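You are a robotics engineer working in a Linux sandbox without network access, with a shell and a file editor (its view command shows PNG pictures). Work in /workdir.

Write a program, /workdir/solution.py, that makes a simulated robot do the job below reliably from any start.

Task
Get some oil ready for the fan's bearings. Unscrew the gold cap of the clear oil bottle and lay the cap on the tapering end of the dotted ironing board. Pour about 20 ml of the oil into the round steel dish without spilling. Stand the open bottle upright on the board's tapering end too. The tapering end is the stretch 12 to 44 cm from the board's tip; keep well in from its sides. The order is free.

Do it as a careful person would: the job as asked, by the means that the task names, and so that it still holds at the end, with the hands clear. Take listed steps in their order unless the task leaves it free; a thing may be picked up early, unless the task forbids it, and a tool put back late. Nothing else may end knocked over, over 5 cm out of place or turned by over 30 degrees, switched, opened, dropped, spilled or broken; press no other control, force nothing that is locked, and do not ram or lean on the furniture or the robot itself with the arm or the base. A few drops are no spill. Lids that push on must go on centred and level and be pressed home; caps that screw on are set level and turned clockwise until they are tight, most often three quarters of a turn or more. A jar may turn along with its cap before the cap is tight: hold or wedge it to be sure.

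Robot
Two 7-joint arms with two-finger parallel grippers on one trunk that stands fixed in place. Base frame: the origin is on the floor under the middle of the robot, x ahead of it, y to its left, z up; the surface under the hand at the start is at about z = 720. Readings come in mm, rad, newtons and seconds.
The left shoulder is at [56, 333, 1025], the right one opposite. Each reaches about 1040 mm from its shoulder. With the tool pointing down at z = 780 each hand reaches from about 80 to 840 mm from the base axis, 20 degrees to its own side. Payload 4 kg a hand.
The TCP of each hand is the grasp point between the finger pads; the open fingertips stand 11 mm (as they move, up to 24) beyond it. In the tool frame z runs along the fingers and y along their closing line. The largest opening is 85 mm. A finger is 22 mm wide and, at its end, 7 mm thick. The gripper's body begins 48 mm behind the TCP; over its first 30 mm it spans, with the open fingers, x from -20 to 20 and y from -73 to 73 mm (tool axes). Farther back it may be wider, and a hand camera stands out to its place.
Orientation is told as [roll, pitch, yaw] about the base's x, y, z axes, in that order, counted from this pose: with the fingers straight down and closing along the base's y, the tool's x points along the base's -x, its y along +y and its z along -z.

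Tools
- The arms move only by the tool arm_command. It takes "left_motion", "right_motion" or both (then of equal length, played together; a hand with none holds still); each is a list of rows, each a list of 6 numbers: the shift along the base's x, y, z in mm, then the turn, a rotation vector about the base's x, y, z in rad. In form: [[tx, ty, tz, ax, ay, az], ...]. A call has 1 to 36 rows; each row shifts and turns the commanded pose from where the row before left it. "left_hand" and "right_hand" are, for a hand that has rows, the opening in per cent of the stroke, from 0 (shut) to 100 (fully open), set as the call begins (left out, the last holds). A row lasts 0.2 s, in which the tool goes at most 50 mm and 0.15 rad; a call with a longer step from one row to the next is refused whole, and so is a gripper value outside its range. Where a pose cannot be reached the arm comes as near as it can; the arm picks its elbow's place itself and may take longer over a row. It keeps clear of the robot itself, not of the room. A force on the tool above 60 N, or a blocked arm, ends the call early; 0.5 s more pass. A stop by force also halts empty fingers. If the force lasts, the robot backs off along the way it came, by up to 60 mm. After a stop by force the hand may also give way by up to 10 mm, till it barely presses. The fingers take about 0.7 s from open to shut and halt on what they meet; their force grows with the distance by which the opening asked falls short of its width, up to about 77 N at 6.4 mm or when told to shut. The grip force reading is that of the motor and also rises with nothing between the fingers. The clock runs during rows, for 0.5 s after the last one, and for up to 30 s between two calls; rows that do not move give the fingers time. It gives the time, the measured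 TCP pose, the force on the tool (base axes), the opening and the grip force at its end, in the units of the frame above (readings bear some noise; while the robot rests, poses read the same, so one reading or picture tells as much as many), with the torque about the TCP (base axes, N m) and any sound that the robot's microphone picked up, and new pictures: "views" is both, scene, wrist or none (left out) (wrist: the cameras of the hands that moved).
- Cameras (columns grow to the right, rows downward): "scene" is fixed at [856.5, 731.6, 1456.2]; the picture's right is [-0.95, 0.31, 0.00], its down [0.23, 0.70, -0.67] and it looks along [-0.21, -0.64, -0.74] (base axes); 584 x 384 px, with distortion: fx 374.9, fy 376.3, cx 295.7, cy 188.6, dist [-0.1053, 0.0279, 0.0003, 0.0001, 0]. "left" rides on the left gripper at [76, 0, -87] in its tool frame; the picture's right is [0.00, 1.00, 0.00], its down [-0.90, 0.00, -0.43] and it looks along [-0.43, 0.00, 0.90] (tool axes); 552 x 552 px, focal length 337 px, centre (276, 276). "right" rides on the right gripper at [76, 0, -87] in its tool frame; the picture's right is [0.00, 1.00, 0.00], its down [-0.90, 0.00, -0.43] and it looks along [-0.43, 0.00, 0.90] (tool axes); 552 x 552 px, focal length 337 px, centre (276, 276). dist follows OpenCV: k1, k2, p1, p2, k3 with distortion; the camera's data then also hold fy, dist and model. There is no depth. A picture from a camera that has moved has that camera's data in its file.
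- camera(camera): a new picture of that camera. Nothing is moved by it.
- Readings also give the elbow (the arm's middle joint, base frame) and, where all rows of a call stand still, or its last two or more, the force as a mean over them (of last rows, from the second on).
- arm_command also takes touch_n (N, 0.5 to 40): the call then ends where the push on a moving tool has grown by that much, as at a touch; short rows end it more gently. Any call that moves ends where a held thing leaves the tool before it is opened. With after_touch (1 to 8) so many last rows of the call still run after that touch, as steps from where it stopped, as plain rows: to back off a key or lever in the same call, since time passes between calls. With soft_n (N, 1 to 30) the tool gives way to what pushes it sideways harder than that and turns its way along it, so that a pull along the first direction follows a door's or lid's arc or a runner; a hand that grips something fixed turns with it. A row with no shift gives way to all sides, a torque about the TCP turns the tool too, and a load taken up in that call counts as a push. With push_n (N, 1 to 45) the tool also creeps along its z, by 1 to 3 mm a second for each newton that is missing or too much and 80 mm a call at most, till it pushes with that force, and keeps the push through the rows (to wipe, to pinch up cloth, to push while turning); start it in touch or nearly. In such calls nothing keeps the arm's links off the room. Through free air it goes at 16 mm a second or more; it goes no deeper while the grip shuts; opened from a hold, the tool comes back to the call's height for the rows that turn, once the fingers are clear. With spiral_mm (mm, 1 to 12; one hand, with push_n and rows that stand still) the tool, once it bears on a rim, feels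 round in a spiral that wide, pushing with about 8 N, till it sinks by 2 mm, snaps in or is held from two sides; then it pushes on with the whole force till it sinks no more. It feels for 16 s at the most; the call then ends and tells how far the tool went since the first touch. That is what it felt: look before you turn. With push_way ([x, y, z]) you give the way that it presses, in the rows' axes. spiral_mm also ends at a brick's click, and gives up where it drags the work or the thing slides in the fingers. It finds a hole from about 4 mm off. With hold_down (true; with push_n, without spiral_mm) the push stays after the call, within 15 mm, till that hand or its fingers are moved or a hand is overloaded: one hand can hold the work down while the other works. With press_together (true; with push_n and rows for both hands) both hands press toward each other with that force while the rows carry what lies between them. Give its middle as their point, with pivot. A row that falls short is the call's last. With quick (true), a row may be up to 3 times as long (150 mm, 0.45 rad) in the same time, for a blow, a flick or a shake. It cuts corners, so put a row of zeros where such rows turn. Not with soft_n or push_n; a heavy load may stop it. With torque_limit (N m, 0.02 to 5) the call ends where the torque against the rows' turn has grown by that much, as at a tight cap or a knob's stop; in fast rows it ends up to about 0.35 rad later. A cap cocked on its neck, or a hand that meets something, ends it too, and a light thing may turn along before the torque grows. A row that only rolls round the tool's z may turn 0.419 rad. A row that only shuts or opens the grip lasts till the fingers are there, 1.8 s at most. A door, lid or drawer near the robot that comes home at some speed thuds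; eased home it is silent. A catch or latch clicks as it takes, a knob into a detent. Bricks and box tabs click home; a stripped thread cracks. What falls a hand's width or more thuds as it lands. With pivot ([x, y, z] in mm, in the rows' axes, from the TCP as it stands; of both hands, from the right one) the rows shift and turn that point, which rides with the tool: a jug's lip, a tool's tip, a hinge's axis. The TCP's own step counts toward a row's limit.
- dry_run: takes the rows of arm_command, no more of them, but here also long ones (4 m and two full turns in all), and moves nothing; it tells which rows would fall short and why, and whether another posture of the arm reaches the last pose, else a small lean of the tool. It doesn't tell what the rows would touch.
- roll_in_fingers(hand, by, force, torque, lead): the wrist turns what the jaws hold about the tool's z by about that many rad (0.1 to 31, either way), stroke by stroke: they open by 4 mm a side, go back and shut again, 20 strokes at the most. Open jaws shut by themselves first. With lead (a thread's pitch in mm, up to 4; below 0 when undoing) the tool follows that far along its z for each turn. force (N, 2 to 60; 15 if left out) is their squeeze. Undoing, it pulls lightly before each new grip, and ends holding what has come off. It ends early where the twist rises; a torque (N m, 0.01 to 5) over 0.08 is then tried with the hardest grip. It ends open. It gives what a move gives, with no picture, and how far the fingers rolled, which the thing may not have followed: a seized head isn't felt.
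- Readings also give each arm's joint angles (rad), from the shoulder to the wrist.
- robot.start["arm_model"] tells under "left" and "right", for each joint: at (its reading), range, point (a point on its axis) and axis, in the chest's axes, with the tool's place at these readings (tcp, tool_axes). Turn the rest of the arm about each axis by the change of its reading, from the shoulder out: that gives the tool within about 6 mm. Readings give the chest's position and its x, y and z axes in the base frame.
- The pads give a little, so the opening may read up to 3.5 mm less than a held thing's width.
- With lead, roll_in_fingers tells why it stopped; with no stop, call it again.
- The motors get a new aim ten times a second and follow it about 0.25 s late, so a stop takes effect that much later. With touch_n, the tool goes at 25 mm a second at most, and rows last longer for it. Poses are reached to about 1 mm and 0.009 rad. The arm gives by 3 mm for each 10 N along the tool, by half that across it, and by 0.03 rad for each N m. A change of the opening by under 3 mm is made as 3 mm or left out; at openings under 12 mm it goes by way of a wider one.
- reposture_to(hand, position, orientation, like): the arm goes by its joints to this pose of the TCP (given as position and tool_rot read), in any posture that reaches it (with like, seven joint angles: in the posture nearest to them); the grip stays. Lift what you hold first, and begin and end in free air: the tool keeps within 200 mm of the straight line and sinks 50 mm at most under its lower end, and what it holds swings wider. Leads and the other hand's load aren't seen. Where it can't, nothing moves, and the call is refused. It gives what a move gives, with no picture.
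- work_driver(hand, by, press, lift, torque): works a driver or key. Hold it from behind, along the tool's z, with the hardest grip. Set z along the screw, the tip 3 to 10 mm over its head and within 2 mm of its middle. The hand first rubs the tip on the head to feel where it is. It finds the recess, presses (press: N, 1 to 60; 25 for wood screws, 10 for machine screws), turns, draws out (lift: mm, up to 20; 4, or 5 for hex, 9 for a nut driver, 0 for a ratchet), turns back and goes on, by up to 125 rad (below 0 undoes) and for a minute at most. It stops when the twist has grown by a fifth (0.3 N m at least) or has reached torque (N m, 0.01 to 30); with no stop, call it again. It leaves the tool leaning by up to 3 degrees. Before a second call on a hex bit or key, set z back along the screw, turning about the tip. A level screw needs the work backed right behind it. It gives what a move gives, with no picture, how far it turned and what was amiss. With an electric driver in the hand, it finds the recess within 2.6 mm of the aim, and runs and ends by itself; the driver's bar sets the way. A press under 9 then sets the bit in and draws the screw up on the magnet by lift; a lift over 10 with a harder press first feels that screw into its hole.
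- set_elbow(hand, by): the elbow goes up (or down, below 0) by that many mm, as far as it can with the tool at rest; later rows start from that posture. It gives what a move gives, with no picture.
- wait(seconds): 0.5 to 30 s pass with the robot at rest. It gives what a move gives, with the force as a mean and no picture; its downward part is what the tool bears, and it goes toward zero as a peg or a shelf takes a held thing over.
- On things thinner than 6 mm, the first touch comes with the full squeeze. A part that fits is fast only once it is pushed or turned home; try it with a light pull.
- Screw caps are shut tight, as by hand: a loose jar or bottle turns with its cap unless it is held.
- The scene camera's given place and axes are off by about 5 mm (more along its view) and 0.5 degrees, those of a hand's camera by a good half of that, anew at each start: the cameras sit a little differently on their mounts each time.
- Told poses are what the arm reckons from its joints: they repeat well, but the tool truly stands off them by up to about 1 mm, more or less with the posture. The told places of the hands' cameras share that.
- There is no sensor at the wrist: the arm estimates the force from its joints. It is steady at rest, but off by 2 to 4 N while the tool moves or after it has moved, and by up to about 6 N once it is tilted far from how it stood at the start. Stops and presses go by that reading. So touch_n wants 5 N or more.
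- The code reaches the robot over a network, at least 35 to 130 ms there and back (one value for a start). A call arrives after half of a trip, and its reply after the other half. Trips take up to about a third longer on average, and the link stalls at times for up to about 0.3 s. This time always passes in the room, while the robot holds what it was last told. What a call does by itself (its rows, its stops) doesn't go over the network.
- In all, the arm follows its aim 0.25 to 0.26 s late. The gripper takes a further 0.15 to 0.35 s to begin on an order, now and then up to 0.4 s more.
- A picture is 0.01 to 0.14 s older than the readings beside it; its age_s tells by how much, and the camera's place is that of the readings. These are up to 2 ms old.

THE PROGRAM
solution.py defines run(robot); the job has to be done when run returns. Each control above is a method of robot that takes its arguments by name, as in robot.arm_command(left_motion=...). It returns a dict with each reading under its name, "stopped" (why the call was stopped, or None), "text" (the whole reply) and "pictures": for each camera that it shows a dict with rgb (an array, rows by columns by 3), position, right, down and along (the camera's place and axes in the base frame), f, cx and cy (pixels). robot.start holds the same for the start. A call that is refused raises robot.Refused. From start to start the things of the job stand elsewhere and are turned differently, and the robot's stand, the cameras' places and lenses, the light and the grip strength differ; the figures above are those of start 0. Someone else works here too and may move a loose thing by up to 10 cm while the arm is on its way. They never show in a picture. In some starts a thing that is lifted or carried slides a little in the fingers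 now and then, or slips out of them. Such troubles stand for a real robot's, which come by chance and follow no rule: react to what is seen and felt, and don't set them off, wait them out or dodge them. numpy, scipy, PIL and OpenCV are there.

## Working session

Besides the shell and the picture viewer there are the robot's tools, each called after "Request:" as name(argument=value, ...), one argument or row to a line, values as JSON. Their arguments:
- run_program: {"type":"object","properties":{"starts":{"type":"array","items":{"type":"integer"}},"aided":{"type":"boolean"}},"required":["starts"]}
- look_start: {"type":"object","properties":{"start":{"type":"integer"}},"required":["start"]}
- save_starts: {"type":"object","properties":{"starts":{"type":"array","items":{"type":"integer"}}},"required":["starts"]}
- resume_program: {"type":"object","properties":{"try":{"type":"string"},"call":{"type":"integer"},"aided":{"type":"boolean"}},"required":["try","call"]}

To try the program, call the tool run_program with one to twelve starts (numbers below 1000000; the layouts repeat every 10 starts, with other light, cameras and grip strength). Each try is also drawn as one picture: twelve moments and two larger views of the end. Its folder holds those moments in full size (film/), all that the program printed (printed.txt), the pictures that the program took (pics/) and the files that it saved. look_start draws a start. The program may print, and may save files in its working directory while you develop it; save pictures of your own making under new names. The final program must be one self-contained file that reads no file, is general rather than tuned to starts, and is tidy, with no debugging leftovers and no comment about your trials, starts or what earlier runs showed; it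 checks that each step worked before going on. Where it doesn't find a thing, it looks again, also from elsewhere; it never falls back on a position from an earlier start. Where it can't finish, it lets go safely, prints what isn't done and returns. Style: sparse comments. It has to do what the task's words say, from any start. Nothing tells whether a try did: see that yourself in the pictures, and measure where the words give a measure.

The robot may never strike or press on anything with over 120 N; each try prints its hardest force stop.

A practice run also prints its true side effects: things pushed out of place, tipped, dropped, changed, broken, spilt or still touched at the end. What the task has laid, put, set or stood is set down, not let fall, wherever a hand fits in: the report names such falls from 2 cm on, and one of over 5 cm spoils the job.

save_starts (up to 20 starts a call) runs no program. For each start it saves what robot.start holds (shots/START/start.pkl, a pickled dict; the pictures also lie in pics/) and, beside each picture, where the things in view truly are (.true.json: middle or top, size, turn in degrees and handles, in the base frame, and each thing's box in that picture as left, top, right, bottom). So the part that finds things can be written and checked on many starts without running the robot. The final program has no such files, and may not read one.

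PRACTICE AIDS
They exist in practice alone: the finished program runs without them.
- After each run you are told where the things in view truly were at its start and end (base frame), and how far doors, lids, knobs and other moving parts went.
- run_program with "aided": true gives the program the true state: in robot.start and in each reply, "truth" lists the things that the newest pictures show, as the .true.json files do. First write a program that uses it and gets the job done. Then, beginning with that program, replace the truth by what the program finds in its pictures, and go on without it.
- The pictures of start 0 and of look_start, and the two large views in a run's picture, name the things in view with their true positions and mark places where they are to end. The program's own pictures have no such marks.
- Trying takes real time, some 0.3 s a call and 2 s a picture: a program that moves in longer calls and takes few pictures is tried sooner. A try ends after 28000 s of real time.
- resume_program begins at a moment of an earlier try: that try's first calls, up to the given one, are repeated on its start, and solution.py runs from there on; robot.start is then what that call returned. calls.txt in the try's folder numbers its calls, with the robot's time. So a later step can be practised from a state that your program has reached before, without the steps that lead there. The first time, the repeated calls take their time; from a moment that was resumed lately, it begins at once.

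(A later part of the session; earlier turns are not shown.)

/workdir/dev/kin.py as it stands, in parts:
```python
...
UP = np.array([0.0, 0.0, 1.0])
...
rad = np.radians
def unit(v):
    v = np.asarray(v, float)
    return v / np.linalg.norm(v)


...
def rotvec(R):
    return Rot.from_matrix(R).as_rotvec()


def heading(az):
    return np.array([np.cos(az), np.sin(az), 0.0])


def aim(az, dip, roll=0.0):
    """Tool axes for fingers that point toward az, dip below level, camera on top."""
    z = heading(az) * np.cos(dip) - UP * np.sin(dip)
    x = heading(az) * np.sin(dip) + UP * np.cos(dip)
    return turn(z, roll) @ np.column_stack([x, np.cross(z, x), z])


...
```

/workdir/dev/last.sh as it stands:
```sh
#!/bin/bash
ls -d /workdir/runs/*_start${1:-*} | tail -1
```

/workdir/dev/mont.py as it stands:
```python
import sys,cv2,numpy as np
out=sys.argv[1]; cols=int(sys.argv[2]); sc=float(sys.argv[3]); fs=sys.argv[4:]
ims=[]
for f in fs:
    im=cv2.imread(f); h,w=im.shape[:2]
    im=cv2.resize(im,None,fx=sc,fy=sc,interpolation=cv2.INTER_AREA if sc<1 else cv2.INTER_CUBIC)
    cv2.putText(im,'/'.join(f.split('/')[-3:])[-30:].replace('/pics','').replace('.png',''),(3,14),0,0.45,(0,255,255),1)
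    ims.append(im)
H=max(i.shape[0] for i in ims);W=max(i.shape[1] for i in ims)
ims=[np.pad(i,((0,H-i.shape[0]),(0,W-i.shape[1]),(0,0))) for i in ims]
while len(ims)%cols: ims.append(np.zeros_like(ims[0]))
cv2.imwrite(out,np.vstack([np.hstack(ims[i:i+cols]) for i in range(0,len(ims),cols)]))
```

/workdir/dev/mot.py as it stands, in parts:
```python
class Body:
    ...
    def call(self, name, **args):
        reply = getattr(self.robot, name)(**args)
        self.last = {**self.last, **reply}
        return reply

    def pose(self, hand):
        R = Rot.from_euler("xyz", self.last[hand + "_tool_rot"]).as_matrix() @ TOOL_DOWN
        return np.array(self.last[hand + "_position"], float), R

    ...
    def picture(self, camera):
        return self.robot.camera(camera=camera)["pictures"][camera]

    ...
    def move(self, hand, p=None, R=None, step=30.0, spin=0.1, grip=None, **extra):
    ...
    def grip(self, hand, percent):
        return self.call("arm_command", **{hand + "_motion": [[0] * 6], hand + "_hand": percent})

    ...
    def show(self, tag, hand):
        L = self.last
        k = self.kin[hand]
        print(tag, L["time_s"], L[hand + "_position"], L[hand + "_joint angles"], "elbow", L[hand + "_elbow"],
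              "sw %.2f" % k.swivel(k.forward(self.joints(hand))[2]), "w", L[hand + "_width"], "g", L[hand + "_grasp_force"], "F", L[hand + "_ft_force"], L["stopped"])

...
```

Request:
resume_program(
  try="005_start0",
  call=26,
  aided=true,
)

```text
start 0: the program ran to its end; ended at 93 s after 6 calls; force stops 0; side effects: oil bottle is still touched; oil bottle/cap is still touched; picture: runs/006_start0/film.png
truly, at the start (base frame, mm): oil bottle middle [932.0, 9.0, 786.0], turned 148.0 degrees; ironing board nose top [845.0, 290.0, 720.0], turned -90.0 degrees; steel parts dish middle [908.0, 239.0, 733.0], turned -128.0 degrees; fan motor middle [303.0, 541.0, 1073.0], turned to -0.0 degrees (shut -42.0, open 42.0); tilt neck middle [271.0, 517.0, 996.0], turned to 25.0 degrees (shut 0.0, open 25.0); motor cover middle [247.0, 499.0, 1106.0], turned -53.0 degrees; speed dial middle [313.0, 486.0, 861.0], turned to 0.0 degrees (shut 0.0, open 135.0); fan column middle [284.0, 525.0, 772.0], slid to -0.0 (shut -100.0, open 150.0); fan cord middle [357.0, 542.0, 749.0]; pink rag middle [769.0, 26.0, 722.0], its own corners [[694.0, 15.0, 720.0], [745.0, -42.0, 721.0], [835.0, 40.0, 720.0], [801.0, 91.0, 720.0]], 100% lying open; rim ring clip middle [644.0, -416.0, 727.0], turned to 80.0 degrees (shut 0.0, open 80.0); grease tin lid middle [790.0, 95.0, 737.0], turned -90.0 degrees; small oil cup middle [520.0, -450.0, 734.0], turned -90.0 degrees; grease tin middle [790.0, 95.0, 730.0], turned -90.0 degrees; fan plug middle [308.0, 613.0, 761.0], turned -160.0 degrees; oil bottle cap middle [932.0, 9.0, 844.0], turned 148.0 degrees
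truly, at the end (base frame, mm): oil bottle middle [670.0, -80.0, 869.0], turned 138.0 degrees; ironing board nose top [845.0, 290.0, 720.0], turned -90.0 degrees; steel parts dish middle [908.0, 239.0, 733.0], turned -128.0 degrees; oil bottle cap middle [670.0, -81.0, 965.0], turned 88.0 degrees; pink rag middle [769.0, 26.0, 722.0], its own corners [[694.0, 15.0, 720.0], [745.0, -42.0, 721.0], [835.0, 40.0, 720.0], [801.0, 91.0, 720.0]], 100% lying open; grease tin lid middle [790.0, 95.0, 737.0], turned -90.0 degrees; grease tin middle [790.0, 95.0, 730.0], turned -90.0 degrees; cover screw middle [856.0, 111.0, 723.0], turned -65.0 degrees; cover screw middle [853.0, 122.0, 723.0], turned -73.0 degrees; cover screw middle [847.0, 133.0, 723.0], turned -80.0 degrees; fan propeller middle [889.0, -311.0, 756.0], turned -40.0 degrees; front guard middle [888.0, -295.0, 756.0], turned -90.0 degrees; rim ring middle [885.0, -290.0, 727.0], turned -90.0 degrees; cross-head screwdriver middle [782.0, 321.0, 733.0], turned 76.0 degrees; small oil cup middle [520.0, -450.0, 734.0], turned -90.0 degrees
truly, parts that move: fan motor turns from -42 (shut) to 42 (open) degrees: -0 at the start, -0 to -0 on the way, -0 at the end; tilt neck turns from 0 (shut) to 25 (open) degrees: 25 at the start, 25 to 25 on the way, 25 at the end; speed dial turns from 0 (shut) to 135 (open) degrees: 0 at the start, 0 to 0 on the way, 0 at the end; fan column slides from -100 (shut) to 150 (open) mm: -0 at the start, -0 to -0 on the way, -0 at the end; rim ring clip turns from 0 (shut) to 80 (open) degrees: 80 at the start, 80 to 80 on the way, 80 at the end
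['stopped', 'text', 'time_s', 'left_position', 'left_tool_rot', 'left_ft_force', 'left_torque', 'left_width', 'left_grasp_force', 'left_joint angles', 'left_elbow', 'right_position', 'right_tool_rot', 'right_ft_force', 'right_torque', 'right_width', 'right_grasp_force', 'right_joint angles', 'right_elbow', "right joints allow a turn about the tool's z of", 'chest position', 'chest axes', 'truth', 'pictures', 'arm_model']
time_s: 91.2 | left_position: [670.4, -79.5, 869.1] | left_tool_rot: [-0.021, 1.36, 2.597] | left_ft_force: [3.1, 0.7, 1.1] | left_torque: [-0.25, 0.36, -0.4] | left_width: 37.7 | left_grasp_force: 44.4 | right_position: [669.8, -80.3, 943.0] | right_tool_rot: [0.0, -0.009, 0.173] | right_ft_force: [-0.4, -0.1, -0.6] | right_torque: [0.17, 0.0, -0.1] | right_width: 24.1 | right_grasp_force: 76.8 | right_joint angles: [0.222, 1.012, -0.618, 0.658, 0.517, 1.559, 2.731] | fingers rolled: -5.411 | strokes: 3 | stopped: it has come off its thread and is still held
{'stopped': 'it has come off its thread and is still held', 'time_s': 91.2, 'fingers rolled': -5.411, 'strokes': 3}
[{'name': 'oil bottle', 'centre': [670.0, -80.0, 869.0], 'size': [39.0, 39.0, 133.0], 'yaw': 138.0, 'tilt': 0, 'foot_top_z': [802.0, 935.0]}, {'name': 'oil bottle cap', 'centre': [670.0, -80.0, 935.0], 'size': [25.0, 25.0, 24.0], 'yaw': 88.0, 'tilt': 1, 'foot_top_z': [922.0, 947.0]}]
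up 93.0 [669.9, -80.8, 973.5] [0.243, 1.005, -0.614, 0.564, 0.513, 1.648, 2.759] elbow [404.1, -252.0, 1253.0] sw -0.58 w 24.1 g 76.7 F [1.2, 0.3, -1.7] None
[{'name': 'oil bottle', 'centre': [670.0, -80.0, 869.0], 'size': [39.0, 39.0, 133.0], 'yaw': 138.0, 'tilt': 0, 'foot_top_z': [802.0, 935.0]}, {'name': 'oil bottle cap', 'centre': [670.0, -81.0, 965.0], 'size': [25.0, 25.0, 24.0], 'yaw': 88.0, 'tilt': 1, 'foot_top_z': [953.0, 977.0]}]
```

```bash
cd /workdir/dev; cat > cam.py <<'EOF'
from kin import *
import json
def load(f):
    c=json.load(open(f.replace('.png','.json')))
    c={k:(np.array(v) if isinstance(v,list) else v) for k,v in c.items()}
    c['rgb']=cv2.imread(f)[...,::-1].copy()
    return c
def ray(c,u,v):
    return c['along']+c['right']*(u-c['cx'])/c['f']+c['down']*(v-c['cy'])/c['f']
def ortho(c,o,ex,ey,xr,yr,s):
    X,Y=np.meshgrid(np.arange(xr[0],xr[1],1/s),np.arange(yr[1],yr[0],-1/s))
    P=o+X[...,None]*ex+Y[...,None]*ey-c['position']
    z=P@c['along']
    u=c['cx']+c['f']*(P@c['right'])/z-0.5; v=c['cy']+c['f']*(P@c['down'])/z-0.5
    im=cv2.remap(c['rgb'],u.astype('f4'),v.astype('f4'),cv2.INTER_CUBIC)[...,::-1].copy()
    return im
def grid(im,xr,yr,s,d=20):
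    for x in range(int(np.ceil(xr[0]/d)*d),xr[1],d):
        cv2.line(im,(int((x-xr[0])*s),0),(int((x-xr[0])*s),12),(0,0,255),1); cv2.putText(im,str(x),(int((x-xr[0])*s)-8,24),0,0.4,(0,0,255),1)
        for y in range(int(np.ceil(yr[0]/d)*d),yr[1],d): cv2.circle(im,(int((x-xr[0])*s),int((yr[1]-y)*s)),1,(0,0,255),-1)
    for y in range(int(np.ceil(yr[0]/d)*d),yr[1],d):
        cv2.putText(im,str(y),(2,int((yr[1]-y)*s)+4),0,0.4,(0,0,255),1)
    return im
EOF
python3 - <<'EOF'
from cam import *
c=load('../runs/005_start0/pics/021_right.png')
R=aim(rad(-30),rad(12)); o=np.array([670.3,-79,867.4])
xr,yr=(-260,50),(-90,120)
a=grid(ortho(c,o,R[:,2],R[:,0],xr,yr,3.5),xr,yr,3.5)
c=load('../runs/005_start0/pics/019_right.png')
xr,yr=(-50,50),(-10,200)
b=grid(ortho(c,np.array([670.3,-79,800.5]),heading(rad(-30)),UP,xr,(-10,140),4.9),xr,(-10,140),4.9,10)
h=min(a.shape[0],b.shape[0])
cv2.imwrite('m.png',np.hstack([a[:h],b[:h]]))
EOF
cat ../runs/006_start0/calls.txt | tail -8
```

```text
25 62.1 s dry_run
26 63.9 s arm_command
27 64.9 s wait
28 91.2 s roll_in_fingers
29 91.2 s camera
30 93.0 s arm_command
31 93.1 s camera
32 93.1 s camera
```

View /workdir/dev/m.png

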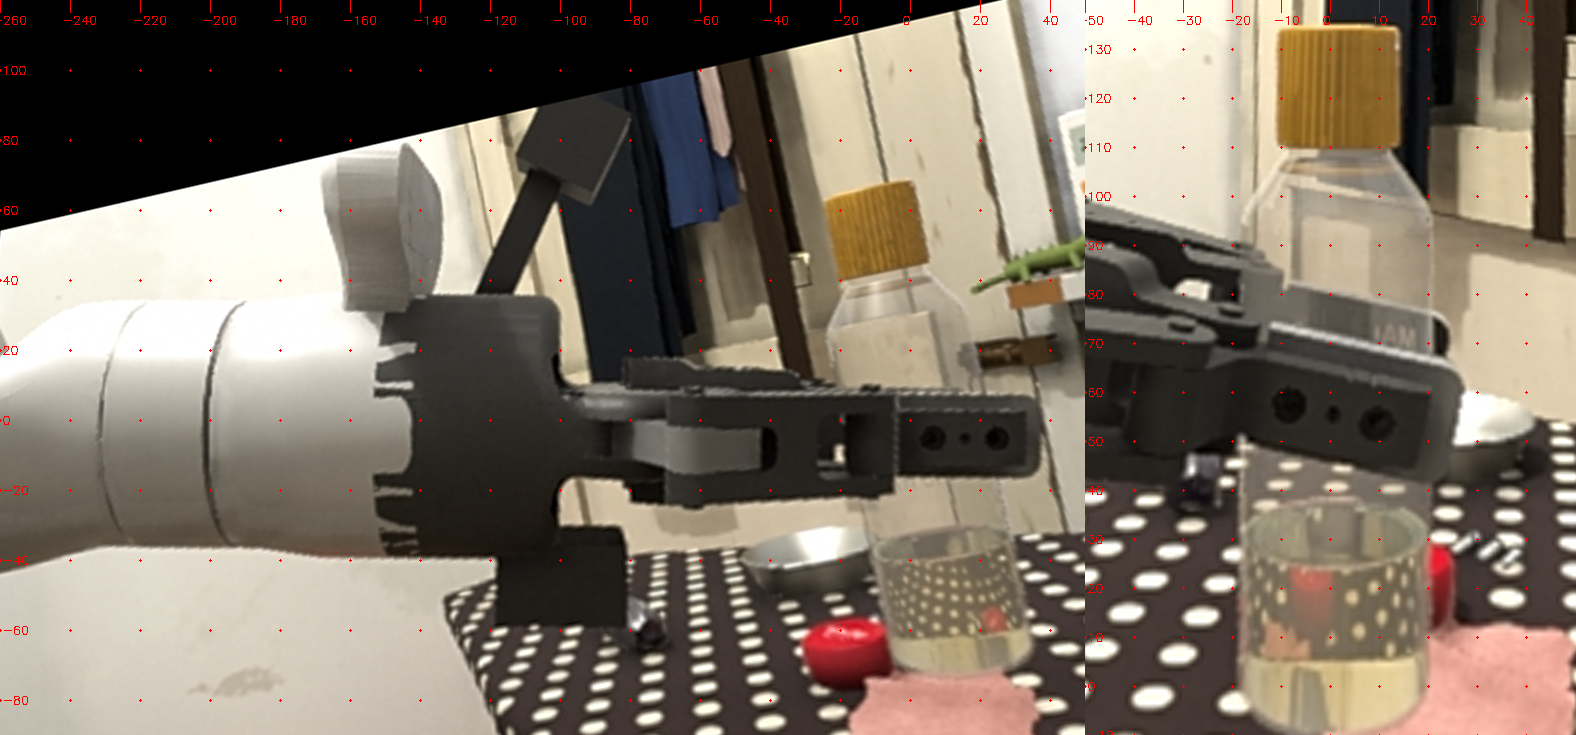

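```bash
cd /workdir/dev; cat > e5.py <<'EOF'


def tr(r):
    return [(t["name"], t["centre"], t["tilt"]) for t in r["truth"] if "bottle" in t["name"]]


def run(robot):
    b = Body(robot)
    b.call("wait", seconds=0.5)
    p, R = b.pose("right")
    r = b.move("right", p - UP * 12, step=2, touch_n=5)
    b.show("down", "right")
    b.grip("right", 48)
    print(tr(robot.camera(camera="right")))
    p, R = b.pose("right")
    b.move("right", p + UP * 50, step=15)
    pl, _ = b.pose("left")
    b.move("left", pl, aim(rad(-45), rad(12)), spin=0.05)
    r = robot.camera(camera="left"); print(tr(r))
    cap = np.array(tr(r)[1][1])
    az = rad(70)
    Rr = aim(az, rad(50))
    g = cap + UP * 14 - heading(az) * 5
    b.move("right", g - 45 * Rr[:, 2], aim(az, rad(90)))
    b.move("right", g - 45 * Rr[:, 2], Rr)
    b.show("pre", "right")
    b.picture("right")
    r = b.move("right", g, Rr, step=10)
    b.show("at", "right")
    b.grip("right", 24)
    b.show("grip", "right")
    b.picture("right"); b.picture("left")
    b.move("right", g + UP * 35, step=8)
    b.picture("right"); b.picture("left")
    b.move("right", g + UP * 35 + [-30, -100, 0])
    b.move("left", np.array([830.0, 330, 900]), aim(rad(10), rad(12)))
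    b.show("away", "left")
    az = rad(35)
    Rr = aim(az, rad(50))
    t = np.array([815.0, 170, 720 + 26]) - heading(az) * 5
    b.move("right", t + UP * 60, Rr)
    b.show("over", "right")
    b.picture("right")
    b.move("right", t + UP * 10, Rr)
    b.move("right", t - UP * 8, step=2, touch_n=5)
    b.show("touch", "right")
    b.grip("right", 48)
    b.move("right", t + UP * 60 - heading(az) * 30, Rr, step=15)
    print(tr(robot.camera(camera="right")))
    b.move("right", np.array([640.0, -160, 900]), aim(rad(50), rad(10)))
    b.show("back", "right")
    b.move("left", np.array([720.0, 0, 960]), aim(rad(-10), rad(12)))
    b.show("left", "left")
    b.picture("right"); b.picture("left")
EOF
cat kin.py model.py mot.py e5.py > ../solution.py
```

```text
(no output)
```

Request:
resume_program(
  try="006_start0",
  call=28,
  aided=true,
)

```text
start 0: the program ran to its end; ended at 137 s after 30 calls; force stops 0; side effects: oil bottle is still touched; picture: runs/007_start0/film.png
truly, at the start (base frame, mm): oil bottle middle [932.0, 9.0, 786.0], turned 148.0 degrees; ironing board nose top [845.0, 290.0, 720.0], turned -90.0 degrees; steel parts dish middle [908.0, 239.0, 733.0], turned -128.0 degrees; fan motor middle [303.0, 541.0, 1073.0], turned to -0.0 degrees (shut -42.0, open 42.0); tilt neck middle [271.0, 517.0, 996.0], turned to 25.0 degrees (shut 0.0, open 25.0); motor cover middle [247.0, 499.0, 1106.0], turned -53.0 degrees; speed dial middle [313.0, 486.0, 861.0], turned to 0.0 degrees (shut 0.0, open 135.0); fan column middle [284.0, 525.0, 772.0], slid to -0.0 (shut -100.0, open 150.0); fan cord middle [357.0, 542.0, 749.0]; pink rag middle [769.0, 26.0, 722.0], its own corners [[694.0, 15.0, 720.0], [745.0,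 -42.0, 721.0], [835.0, 40.0, 720.0], [801.0, 91.0, 720.0]], 100% lying open; rim ring clip middle [644.0, -416.0, 727.0], turned to 80.0 degrees (shut 0.0, open 80.0); grease tin lid middle [790.0, 95.0, 737.0], turned -90.0 degrees; small oil cup middle [520.0, -450.0, 734.0], turned -90.0 degrees; grease tin middle [790.0, 95.0, 730.0], turned -90.0 degrees; fan plug middle [308.0, 613.0, 761.0], turned -160.0 degrees; oil bottle cap middle [932.0, 9.0, 844.0], turned 148.0 degrees
truly, at the end (base frame, mm): oil bottle middle [720.0, 0.0, 960.0], turned 158.0 degrees; ironing board nose top [845.0, 290.0, 720.0], turned -90.0 degrees; steel parts dish middle [908.0, 239.0, 733.0], turned -128.0 degrees; pink rag middle [769.0, 26.0, 722.0], its own corners [[694.0, 15.0, 720.0], [745.0, -42.0, 721.0], [835.0, 40.0, 720.0], [801.0, 91.0, 720.0]], 100% lying open; grease tin lid middle [790.0, 95.0, 737.0], turned -90.0 degrees; grease tin middle [790.0, 95.0, 730.0], turned -90.0 degrees; oil bottle cap middle [816.0, 170.0, 732.0], turned 38.0 degrees; cover screw middle [853.0, 122.0, 723.0], turned -73.0 degrees; cover screw middle [847.0, 133.0, 723.0], turned -80.0 degrees; fan propeller middle [889.0, -311.0, 756.0], turned -40.0 degrees; front guard middle [888.0, -295.0, 756.0], turned -90.0 degrees; rim ring middle [885.0, -290.0, 727.0], turned -90.0 degrees; cross-head screwdriver middle [782.0, 321.0, 733.0], turned 76.0 degrees
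truly, parts that move: fan motor turns from -42 (shut) to 42 (open) degrees: -0 at the start, -0 to -0 on the way, -0 at the end; tilt neck turns from 0 (shut) to 25 (open) degrees: 25 at the start, 25 to 25 on the way, 25 at the end; speed dial turns from 0 (shut) to 135 (open) degrees: 0 at the start, 0 to 0 on the way, 0 at the end; fan column slides from -100 (shut) to 150 (open) mm: -0 at the start, -0 to -0 on the way, -0 at the end; rim ring clip turns from 0 (shut) to 80 (open) degrees: 80 at the start, 80 to 80 on the way, 80 at the end; door bolt slides from 0 (shut) to 34 (open) mm: 0 at the start, 0 to 0 on the way, 0 at the end
down 94.2 [669.9, -80.0, 937.2] [0.218, 1.016, -0.616, 0.672, 0.517, 1.543, 2.728] elbow [409.1, -258.9, 1250.0] sw -0.57 w 24.1 g 76.7 F [0.7, 0.5, 1.6] stopped in row 7 (right hand): the force on the tool changed by as much as was asked; the commanded pose now lies on the row's line, as far along as the tool got
[('oil bottle', [670.0, -79.0, 868.0], 0), ('oil bottle cap', [670.0, -80.0, 929.0], 0)]
[('oil bottle', [670.0, -80.0, 867.0], 0), ('oil bottle cap', [670.0, -81.0, 928.0], 0)]
pre 107.9 [658.5, -113.2, 976.3] [-0.332, 0.763, -0.717, 1.395, -0.187, 0.768, 1.19] elbow [330.0, -430.1, 1331.9] sw -0.51 w 40.7 g 0.0 F [2.5, -0.6, -0.4] None
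at 109.9 [668.3, -85.9, 941.8] [-0.262, 0.827, -0.691, 1.388, -0.169, 0.691, 1.176] elbow [354.9, -416.0, 1313.0] sw -0.52 w 40.7 g 0.1 F [0.9, -1.8, -0.9] None
grip 111.0 [668.2, -85.9, 941.7] [-0.262, 0.829, -0.693, 1.386, -0.169, 0.695, 1.178] elbow [354.9, -416.1, 1311.9] sw -0.52 w 24.1 g 35.4 F [1.7, -0.7, 0.0] None
away 119.0 [830.8, 329.4, 900.4] [0.648, 1.201, 0.888, 1.768, -0.162, -0.787, -0.766] elbow [378.9, 98.9, 1173.0] sw -0.80 w 37.7 g 44.2 F [1.3, 1.3, 0.6] None
over 122.9 [811.4, 168.4, 804.8] [0.613, 1.29, 0.133, 0.604, -0.22, 0.557, 0.134] elbow [393.9, -101.9, 1140.9] sw 0.09 w 24.1 g 35.0 F [2.8, -2.0, -0.8] None
touch 127.0 [811.4, 167.2, 745.7] [0.604, 1.374, 0.108, 0.607, -0.223, 0.466, 0.152] elbow [402.9, -100.1, 1106.8] sw 0.07 w 24.1 g 35.0 F [1.2, -1.3, -0.1] stopped in row 10 (right hand): the force on the tool changed by as much as was asked; the commanded pose now lies on the row's line, as far along as the tool got
[('oil bottle', [830.0, 329.0, 900.0], 0), ('oil bottle cap', [816.0, 170.0, 732.0], 0)]
back 133.4 [638.7, -159.3, 900.7] [-0.81, 1.332, -1.007, 2.025, 0.979, -0.501, 0.499] elbow [335.0, -631.1, 1129.0] sw -1.01 w 41.1 g 0.0 F [2.6, -2.1, -1.9] None
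left 136.8 [720.0, -0.0, 960.8] [1.218, 1.042, 0.915, 1.852, -0.305, -0.63, -0.599] elbow [193.9, -10.0, 1233.0] sw -0.74 w 37.7 g 43.8 F [1.2, 1.2, 1.1] None
```

```bash
cd $(/workdir/dev/last.sh); python3 /workdir/dev/mont.py /workdir/dev/m.png 3 1 $(ls pics/*.png | tail -9)
```

```text
(no output)
```

View /workdir/dev/m.png

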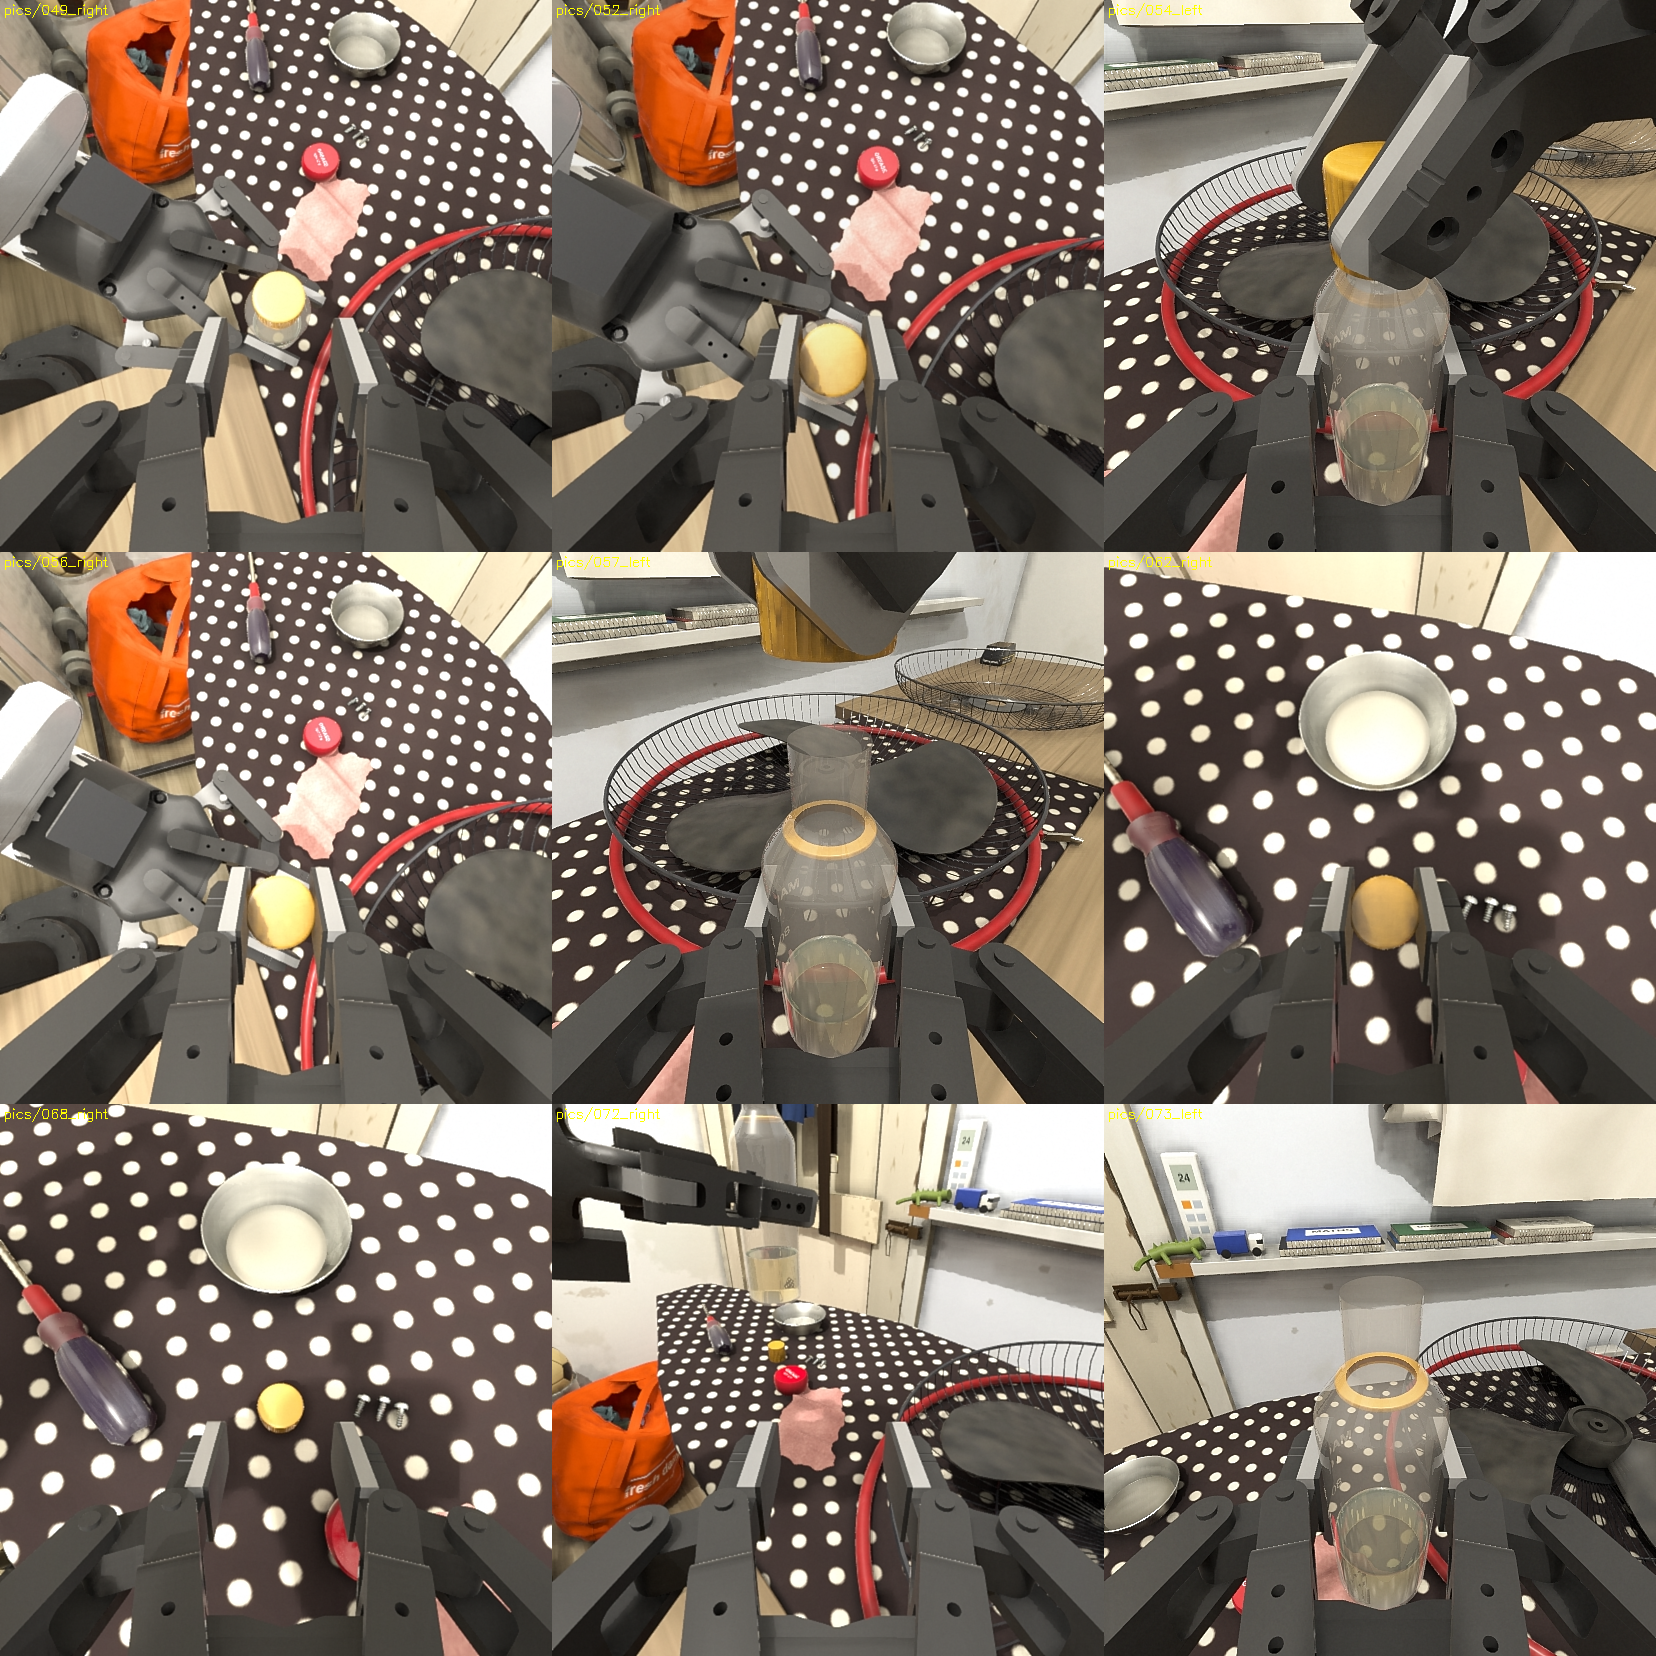

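```bash
cd /workdir/dev; cat > e6.py <<'EOF'


def tr(r):
    return [(t["name"], t["centre"], t["tilt"]) for t in r["truth"] if "bottle" in t["name"]]

DIP = rad(12)
AX = np.array([np.cos(DIP), 0, -np.sin(DIP)])

def pour_pose(dish, az, roll, h=82):
    R = aim(az, DIP, -roll)
    u = R @ AX
    mouth = np.r_[dish[:2], 0] - 12 * heading(az + np.pi / 2)
    p = mouth - 65.5 * u
    p[2] = max(720 + h + 9 - 65.5 * u[2], 720 + 40 + 68 * u[2] + 20 * np.hypot(u[0], u[1]), 720 + 88)
    return p, R

def tilt(b):
    return np.degrees(np.arccos((b.pose("left")[1] @ AX)[2]))

def sweep(b, dish, az, a, c, step):
    p0, R0 = b.pose("left")
    rows = []
    for roll in np.linspace(a, c, int(np.ceil(abs(c - a) / step)) + 1)[1:]:
        p, R = pour_pose(dish, az, rad(roll))
        rows.append(np.r_[p - p0, rotvec(R @ R0.T)].tolist()); p0, R0 = p, R
    return b.call("arm_command", left_motion=rows)

def run(robot):
    b = Body(robot)
    b.call("wait", seconds=0.5)
    b.move("left", np.array([760.0, 10, 1070]), aim(rad(-45), rad(12)))
    b.move("right", np.array([690.0, -80, 990]), aim(rad(45), rad(-10)))
    b.show("L", "left"); b.show("R", "right")
    print(b.pose("left"))
    b.picture("right"); b.picture("left")
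    b.move("right", np.array([690.0, -80, 1070]), aim(rad(45), rad(-10)))
    b.picture("right")
    b.move("right", np.array([640.0, -200, 950]), aim(rad(45), rad(30)))
    dish = np.array([908.0, 239, 720]); az = rad(10)
    b.move("left", *pour_pose(dish, az, 0))
    b.show("L", "left")
    b.picture("left")
    sweep(b, dish, az, 0, 80, 4); b.show("80", "left"); print(tilt(b))
    b.picture("left")
    a = 80
    for c in [84, 86, 88, 90, 92, 94]:
        r = sweep(b, dish, az, a, c, 0.5); a = c
        print(c, tilt(b), r["time_s"], [l for l in r["text"].split("\n") if not l.startswith(("left", "right", "chest", "time"))])
        b.picture("left")
        b.call("wait", seconds=3)
    b.picture("left"); b.picture("scene")
    sweep(b, dish, az, a, 0, 4); b.show("0", "left")
    r = robot.camera(camera="left"); print([t for t in r["truth"] if "dish" in t["name"] or "bottle" in t["name"]])
EOF
cat kin.py model.py mot.py e6.py > ../solution.py; tail -3 ../runs/007_start0/calls.txt
```

```text
56 136.8 s arm_command
57 136.8 s camera
58 136.9 s camera
```

Request:
resume_program(
  try="007_start0",
  call=58,
  aided=true,
)

```text
start 0: the program ran to its end; ended at 192 s after 34 calls; force stops 0; side effects: oil bottle is still touched; picture: runs/008_start0/film.png
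truly, at the start (base frame, mm): oil bottle middle [932.0, 9.0, 786.0], turned 148.0 degrees; ironing board nose top [845.0, 290.0, 720.0], turned -90.0 degrees; steel parts dish middle [908.0, 239.0, 733.0], turned -128.0 degrees; fan motor middle [303.0, 541.0, 1073.0], turned to -0.0 degrees (shut -42.0, open 42.0); tilt neck middle [271.0, 517.0, 996.0], turned to 25.0 degrees (shut 0.0, open 25.0); motor cover middle [247.0, 499.0, 1106.0], turned -53.0 degrees; speed dial middle [313.0, 486.0, 861.0], turned to 0.0 degrees (shut 0.0, open 135.0); fan column middle [284.0, 525.0, 772.0], slid to -0.0 (shut -100.0, open 150.0); fan cord middle [357.0, 542.0, 749.0]; pink rag middle [769.0, 26.0, 722.0], its own corners [[694.0, 15.0, 720.0], [745.0, -42.0, 721.0], [835.0, 40.0, 720.0], [801.0, 91.0, 720.0]], 100% lying open; rim ring clip middle [644.0, -416.0, 727.0], turned to 80.0 degrees (shut 0.0, open 80.0); grease tin lid middle [790.0, 95.0, 737.0], turned -90.0 degrees; small oil cup middle [520.0, -450.0, 734.0], turned -90.0 degrees; grease tin middle [790.0, 95.0, 730.0], turned -90.0 degrees; fan plug middle [308.0, 613.0, 761.0], turned -160.0 degrees; oil bottle cap middle [932.0, 9.0, 844.0], turned 148.0 degrees
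truly, at the end (base frame, mm): oil bottle middle [909.0, 227.0, 827.0], turned 178.0 degrees; ironing board nose top [845.0, 290.0, 720.0], turned -90.0 degrees; steel parts dish middle [908.0, 239.0, 733.0], turned -128.0 degrees; oil bottle cap middle [816.0, 170.0, 732.0], turned 38.0 degrees; cover screw middle [847.0, 133.0, 723.0], turned -80.0 degrees; cover screw middle [853.0, 122.0, 723.0], turned -73.0 degrees; cross-head screwdriver middle [782.0, 321.0, 733.0], turned 76.0 degrees; grease tin lid middle [790.0, 95.0, 737.0], turned -90.0 degrees; grease tin middle [790.0, 95.0, 730.0], turned -90.0 degrees; pink rag middle [769.0, 26.0, 722.0], its own corners [[694.0, 15.0, 720.0], [745.0, -42.0, 721.0], [835.0, 40.0, 720.0], [801.0, 91.0, 720.0]], 100% lying open; toy lizard middle [1228.0, 226.0, 902.0], turned -76.0 degrees; fan propeller middle [889.0, -311.0, 756.0], turned -40.0 degrees; front guard middle [888.0, -295.0, 756.0], turned -90.0 degrees; rim ring middle [885.0, -290.0, 727.0], turned -90.0 degrees; toy truck middle [1235.0, 134.0, 905.0], turned -86.0 degrees; small oil cup middle [520.0, -450.0, 734.0], turned -90.0 degrees
truly, parts that move: fan motor turns from -42 (shut) to 42 (open) degrees: -0 at the start, -0 to -0 on the way, -0 at the end; tilt neck turns from 0 (shut) to 25 (open) degrees: 25 at the start, 25 to 25 on the way, 25 at the end; speed dial turns from 0 (shut) to 135 (open) degrees: 0 at the start, 0 to 0 on the way, 0 at the end; fan column slides from -100 (shut) to 150 (open) mm: -0 at the start, -0 to -0 on the way, -0 at the end; rim ring clip turns from 0 (shut) to 80 (open) degrees: 80 at the start, 80 to 80 on the way, 80 at the end; door bolt slides from 0 (shut) to 34 (open) mm: 0 at the start, 0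 to 0 on the way, 0 at the end
L 142.3 [760.4, 10.1, 1070.0] [0.628, 0.771, 0.684, 1.651, 0.85, -1.04, -0.944] elbow [304.0, 161.9, 1323.8] sw -0.46 w 37.7 g 43.7 F [1.6, 0.6, 2.2] None
R 142.3 [690.6, -79.6, 990.4] [-0.579, 1.457, -1.087, 1.911, 0.892, -0.845, 0.644] elbow [404.0, -566.0, 1078.0] sw -1.14 w 41.1 g 0.1 F [4.4, -3.0, -2.4] None
(array([ 760.4,   10.1, 1070. ]), array([[ 0.14140025, -0.7075509 ,  0.69237107],
       [-0.14752479, -0.70664936, -0.69201382],
       [ 0.97889857, -0.00429097, -0.20430169]]))
L 150.5 [910.1, 227.8, 828.8] [0.714, 1.44, 0.918, 1.33, -0.527, -0.464, -0.597] elbow [381.0, 61.9, 1073.9] sw -0.92 w 37.7 g 44.1 F [1.6, 1.8, 0.3] None
80 155.9 [931.1, 164.7, 807.3] [0.599, 1.407, 0.529, 1.094, -0.972, -0.546, -1.229] elbow [407.0, 100.9, 1089.9] sw -0.52 w 37.7 g 43.9 F [2.8, 1.0, 2.0] None
77.7351259731847
84 81.62923460031854 158.1 []
86 84.03134706796445 163.1 []
88 85.53168035128559 168.1 []
90 87.34784791385079 173.0 []
92 89.60775163522231 178.0 []
94 91.35625344148045 183.2 []
0 192.4 [909.1, 227.0, 828.0] [0.731, 1.459, 0.946, 1.326, -0.564, -0.447, -0.595] elbow [377.0, 55.9, 1066.0] sw -0.95 w 37.7 g 44.1 F [1.7, -0.1, -0.2] None
[{'name': 'oil bottle', 'centre': [909.0, 227.0, 827.0], 'size': [39.0, 39.0, 133.0], 'yaw': 178.0, 'tilt': 0, 'foot_top_z': [761.0, 894.0]}, {'name': 'steel parts dish', 'centre': [908.0, 239.0, 733.0], 'size': [94.0, 92.0, 25.0], 'yaw': -128.0, 'tilt': 0, 'foot_top_z': [720.0, 745.0]}, {'name': 'oil bottle cap', 'centre': [816.0, 170.0, 732.0], 'size': [25.0, 25.0, 24.0], 'yaw': 38.0, 'tilt': 0, 'foot_top_z': [720.0, 744.0]}]
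```

```bash
cd $(/workdir/dev/last.sh); python3 /workdir/dev/mont.py /workdir/dev/m.png 4 0.85 $(ls pics/*.png | tail -14 | grep -v scene| sed 2d)
```

```text
(no output)
```

View /workdir/dev/m.png

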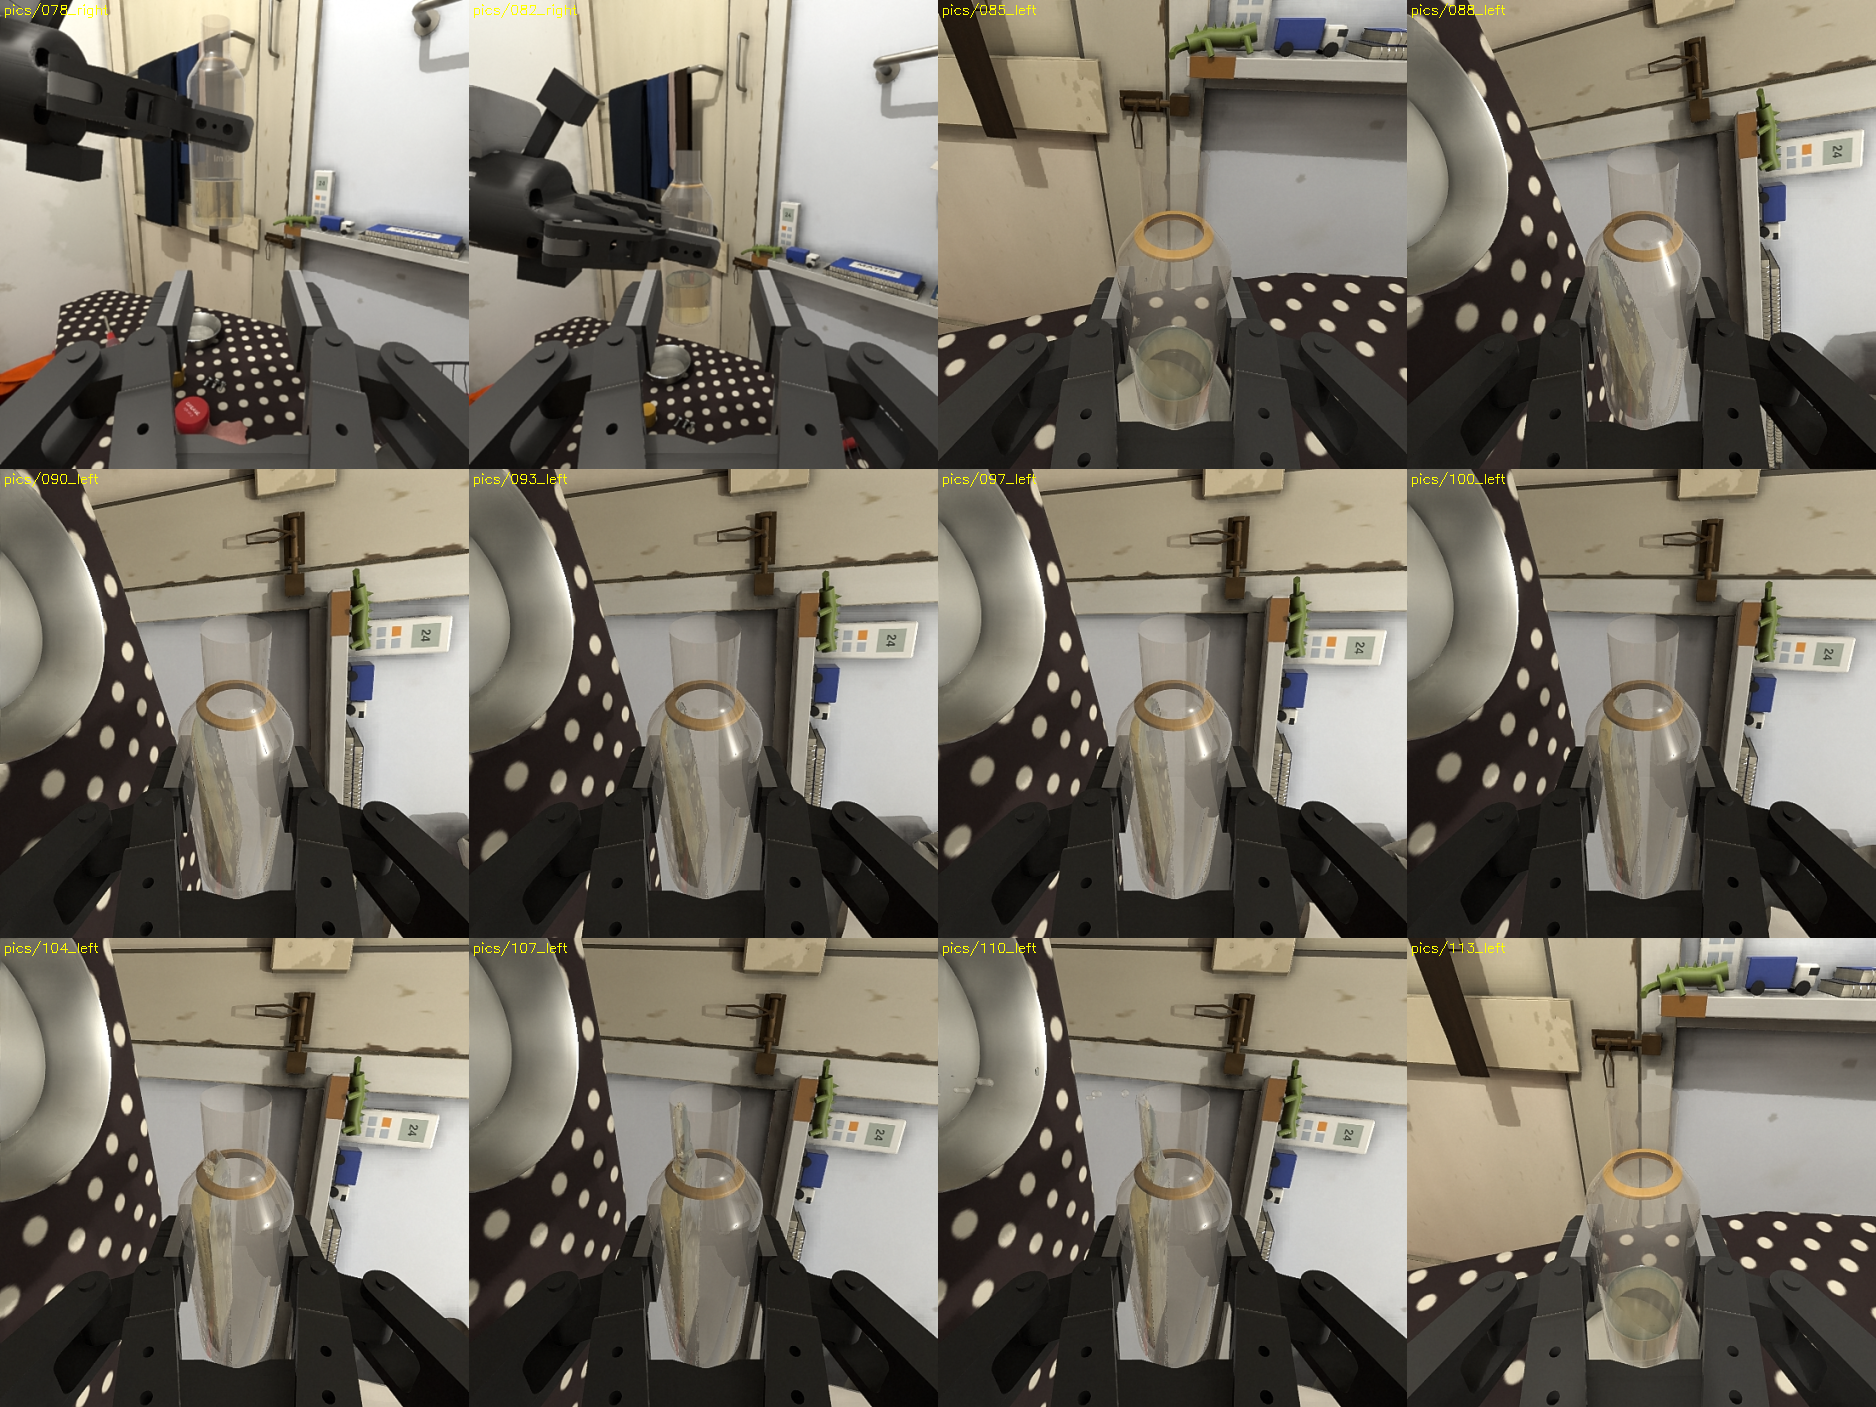

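```bash
cd /workdir/dev; python3 - <<'EOF'
from cam import *
o=np.array([760.4,10.1,1070.-67.5])
ims=[]
for f in ['078','082']:
    c=load(f'../runs/008_start0/pics/{f}_right.png')
    d=unit((o-c['position'])*[1,1,0]); ex=np.cross(d,UP)
    print(c['position'],np.linalg.norm((o-c['position'])[:2]))
    xr,yr=(-35,35),(-15,145)
    ims.append(grid(ortho(c,o,ex,UP,xr,yr,7),xr,yr,7,10))
c=load('../runs/008_start0/pics/110_left.png')
ims.append(cv2.resize(c['rgb'][140:364,0:150*2][...,::-1],None,fx=5,fy=5,interpolation=cv2.INTER_CUBIC)[:,700:])
h=min(i.shape[0] for i in ims)
cv2.imwrite('m.png',np.hstack([i[:h] for i in ims]))
EOF
tail -30 ../runs/008_start0/calls.txt | xargs
```

```text
[ 619.8 -149.2 1050.9] 212.47317477742928
[ 618.4 -150.1 1130.2] 214.074846724224
63 142.5 s camera 64 144.0 s arm_command 65 144.1 s camera 66 146.4 s arm_command 67 150.5 s arm_command 68 150.6 s camera 69 155.9 s arm_command 70 155.9 s camera 71 158.1 s arm_command 72 158.2 s camera 73 161.7 s wait 74 163.1 s arm_command 75 163.1 s camera 76 166.7 s wait 77 168.1 s arm_command 78 168.1 s camera 79 171.7 s wait 80 173.0 s arm_command 81 173.1 s camera 82 176.7 s wait 83 178.0 s arm_command 84 178.1 s camera 85 181.6 s wait 86 183.2 s arm_command 87 183.3 s camera 88 186.8 s wait 89 186.9 s camera 90 187.0 s camera 91 192.4 s arm_command 92 192.4 s camera
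```

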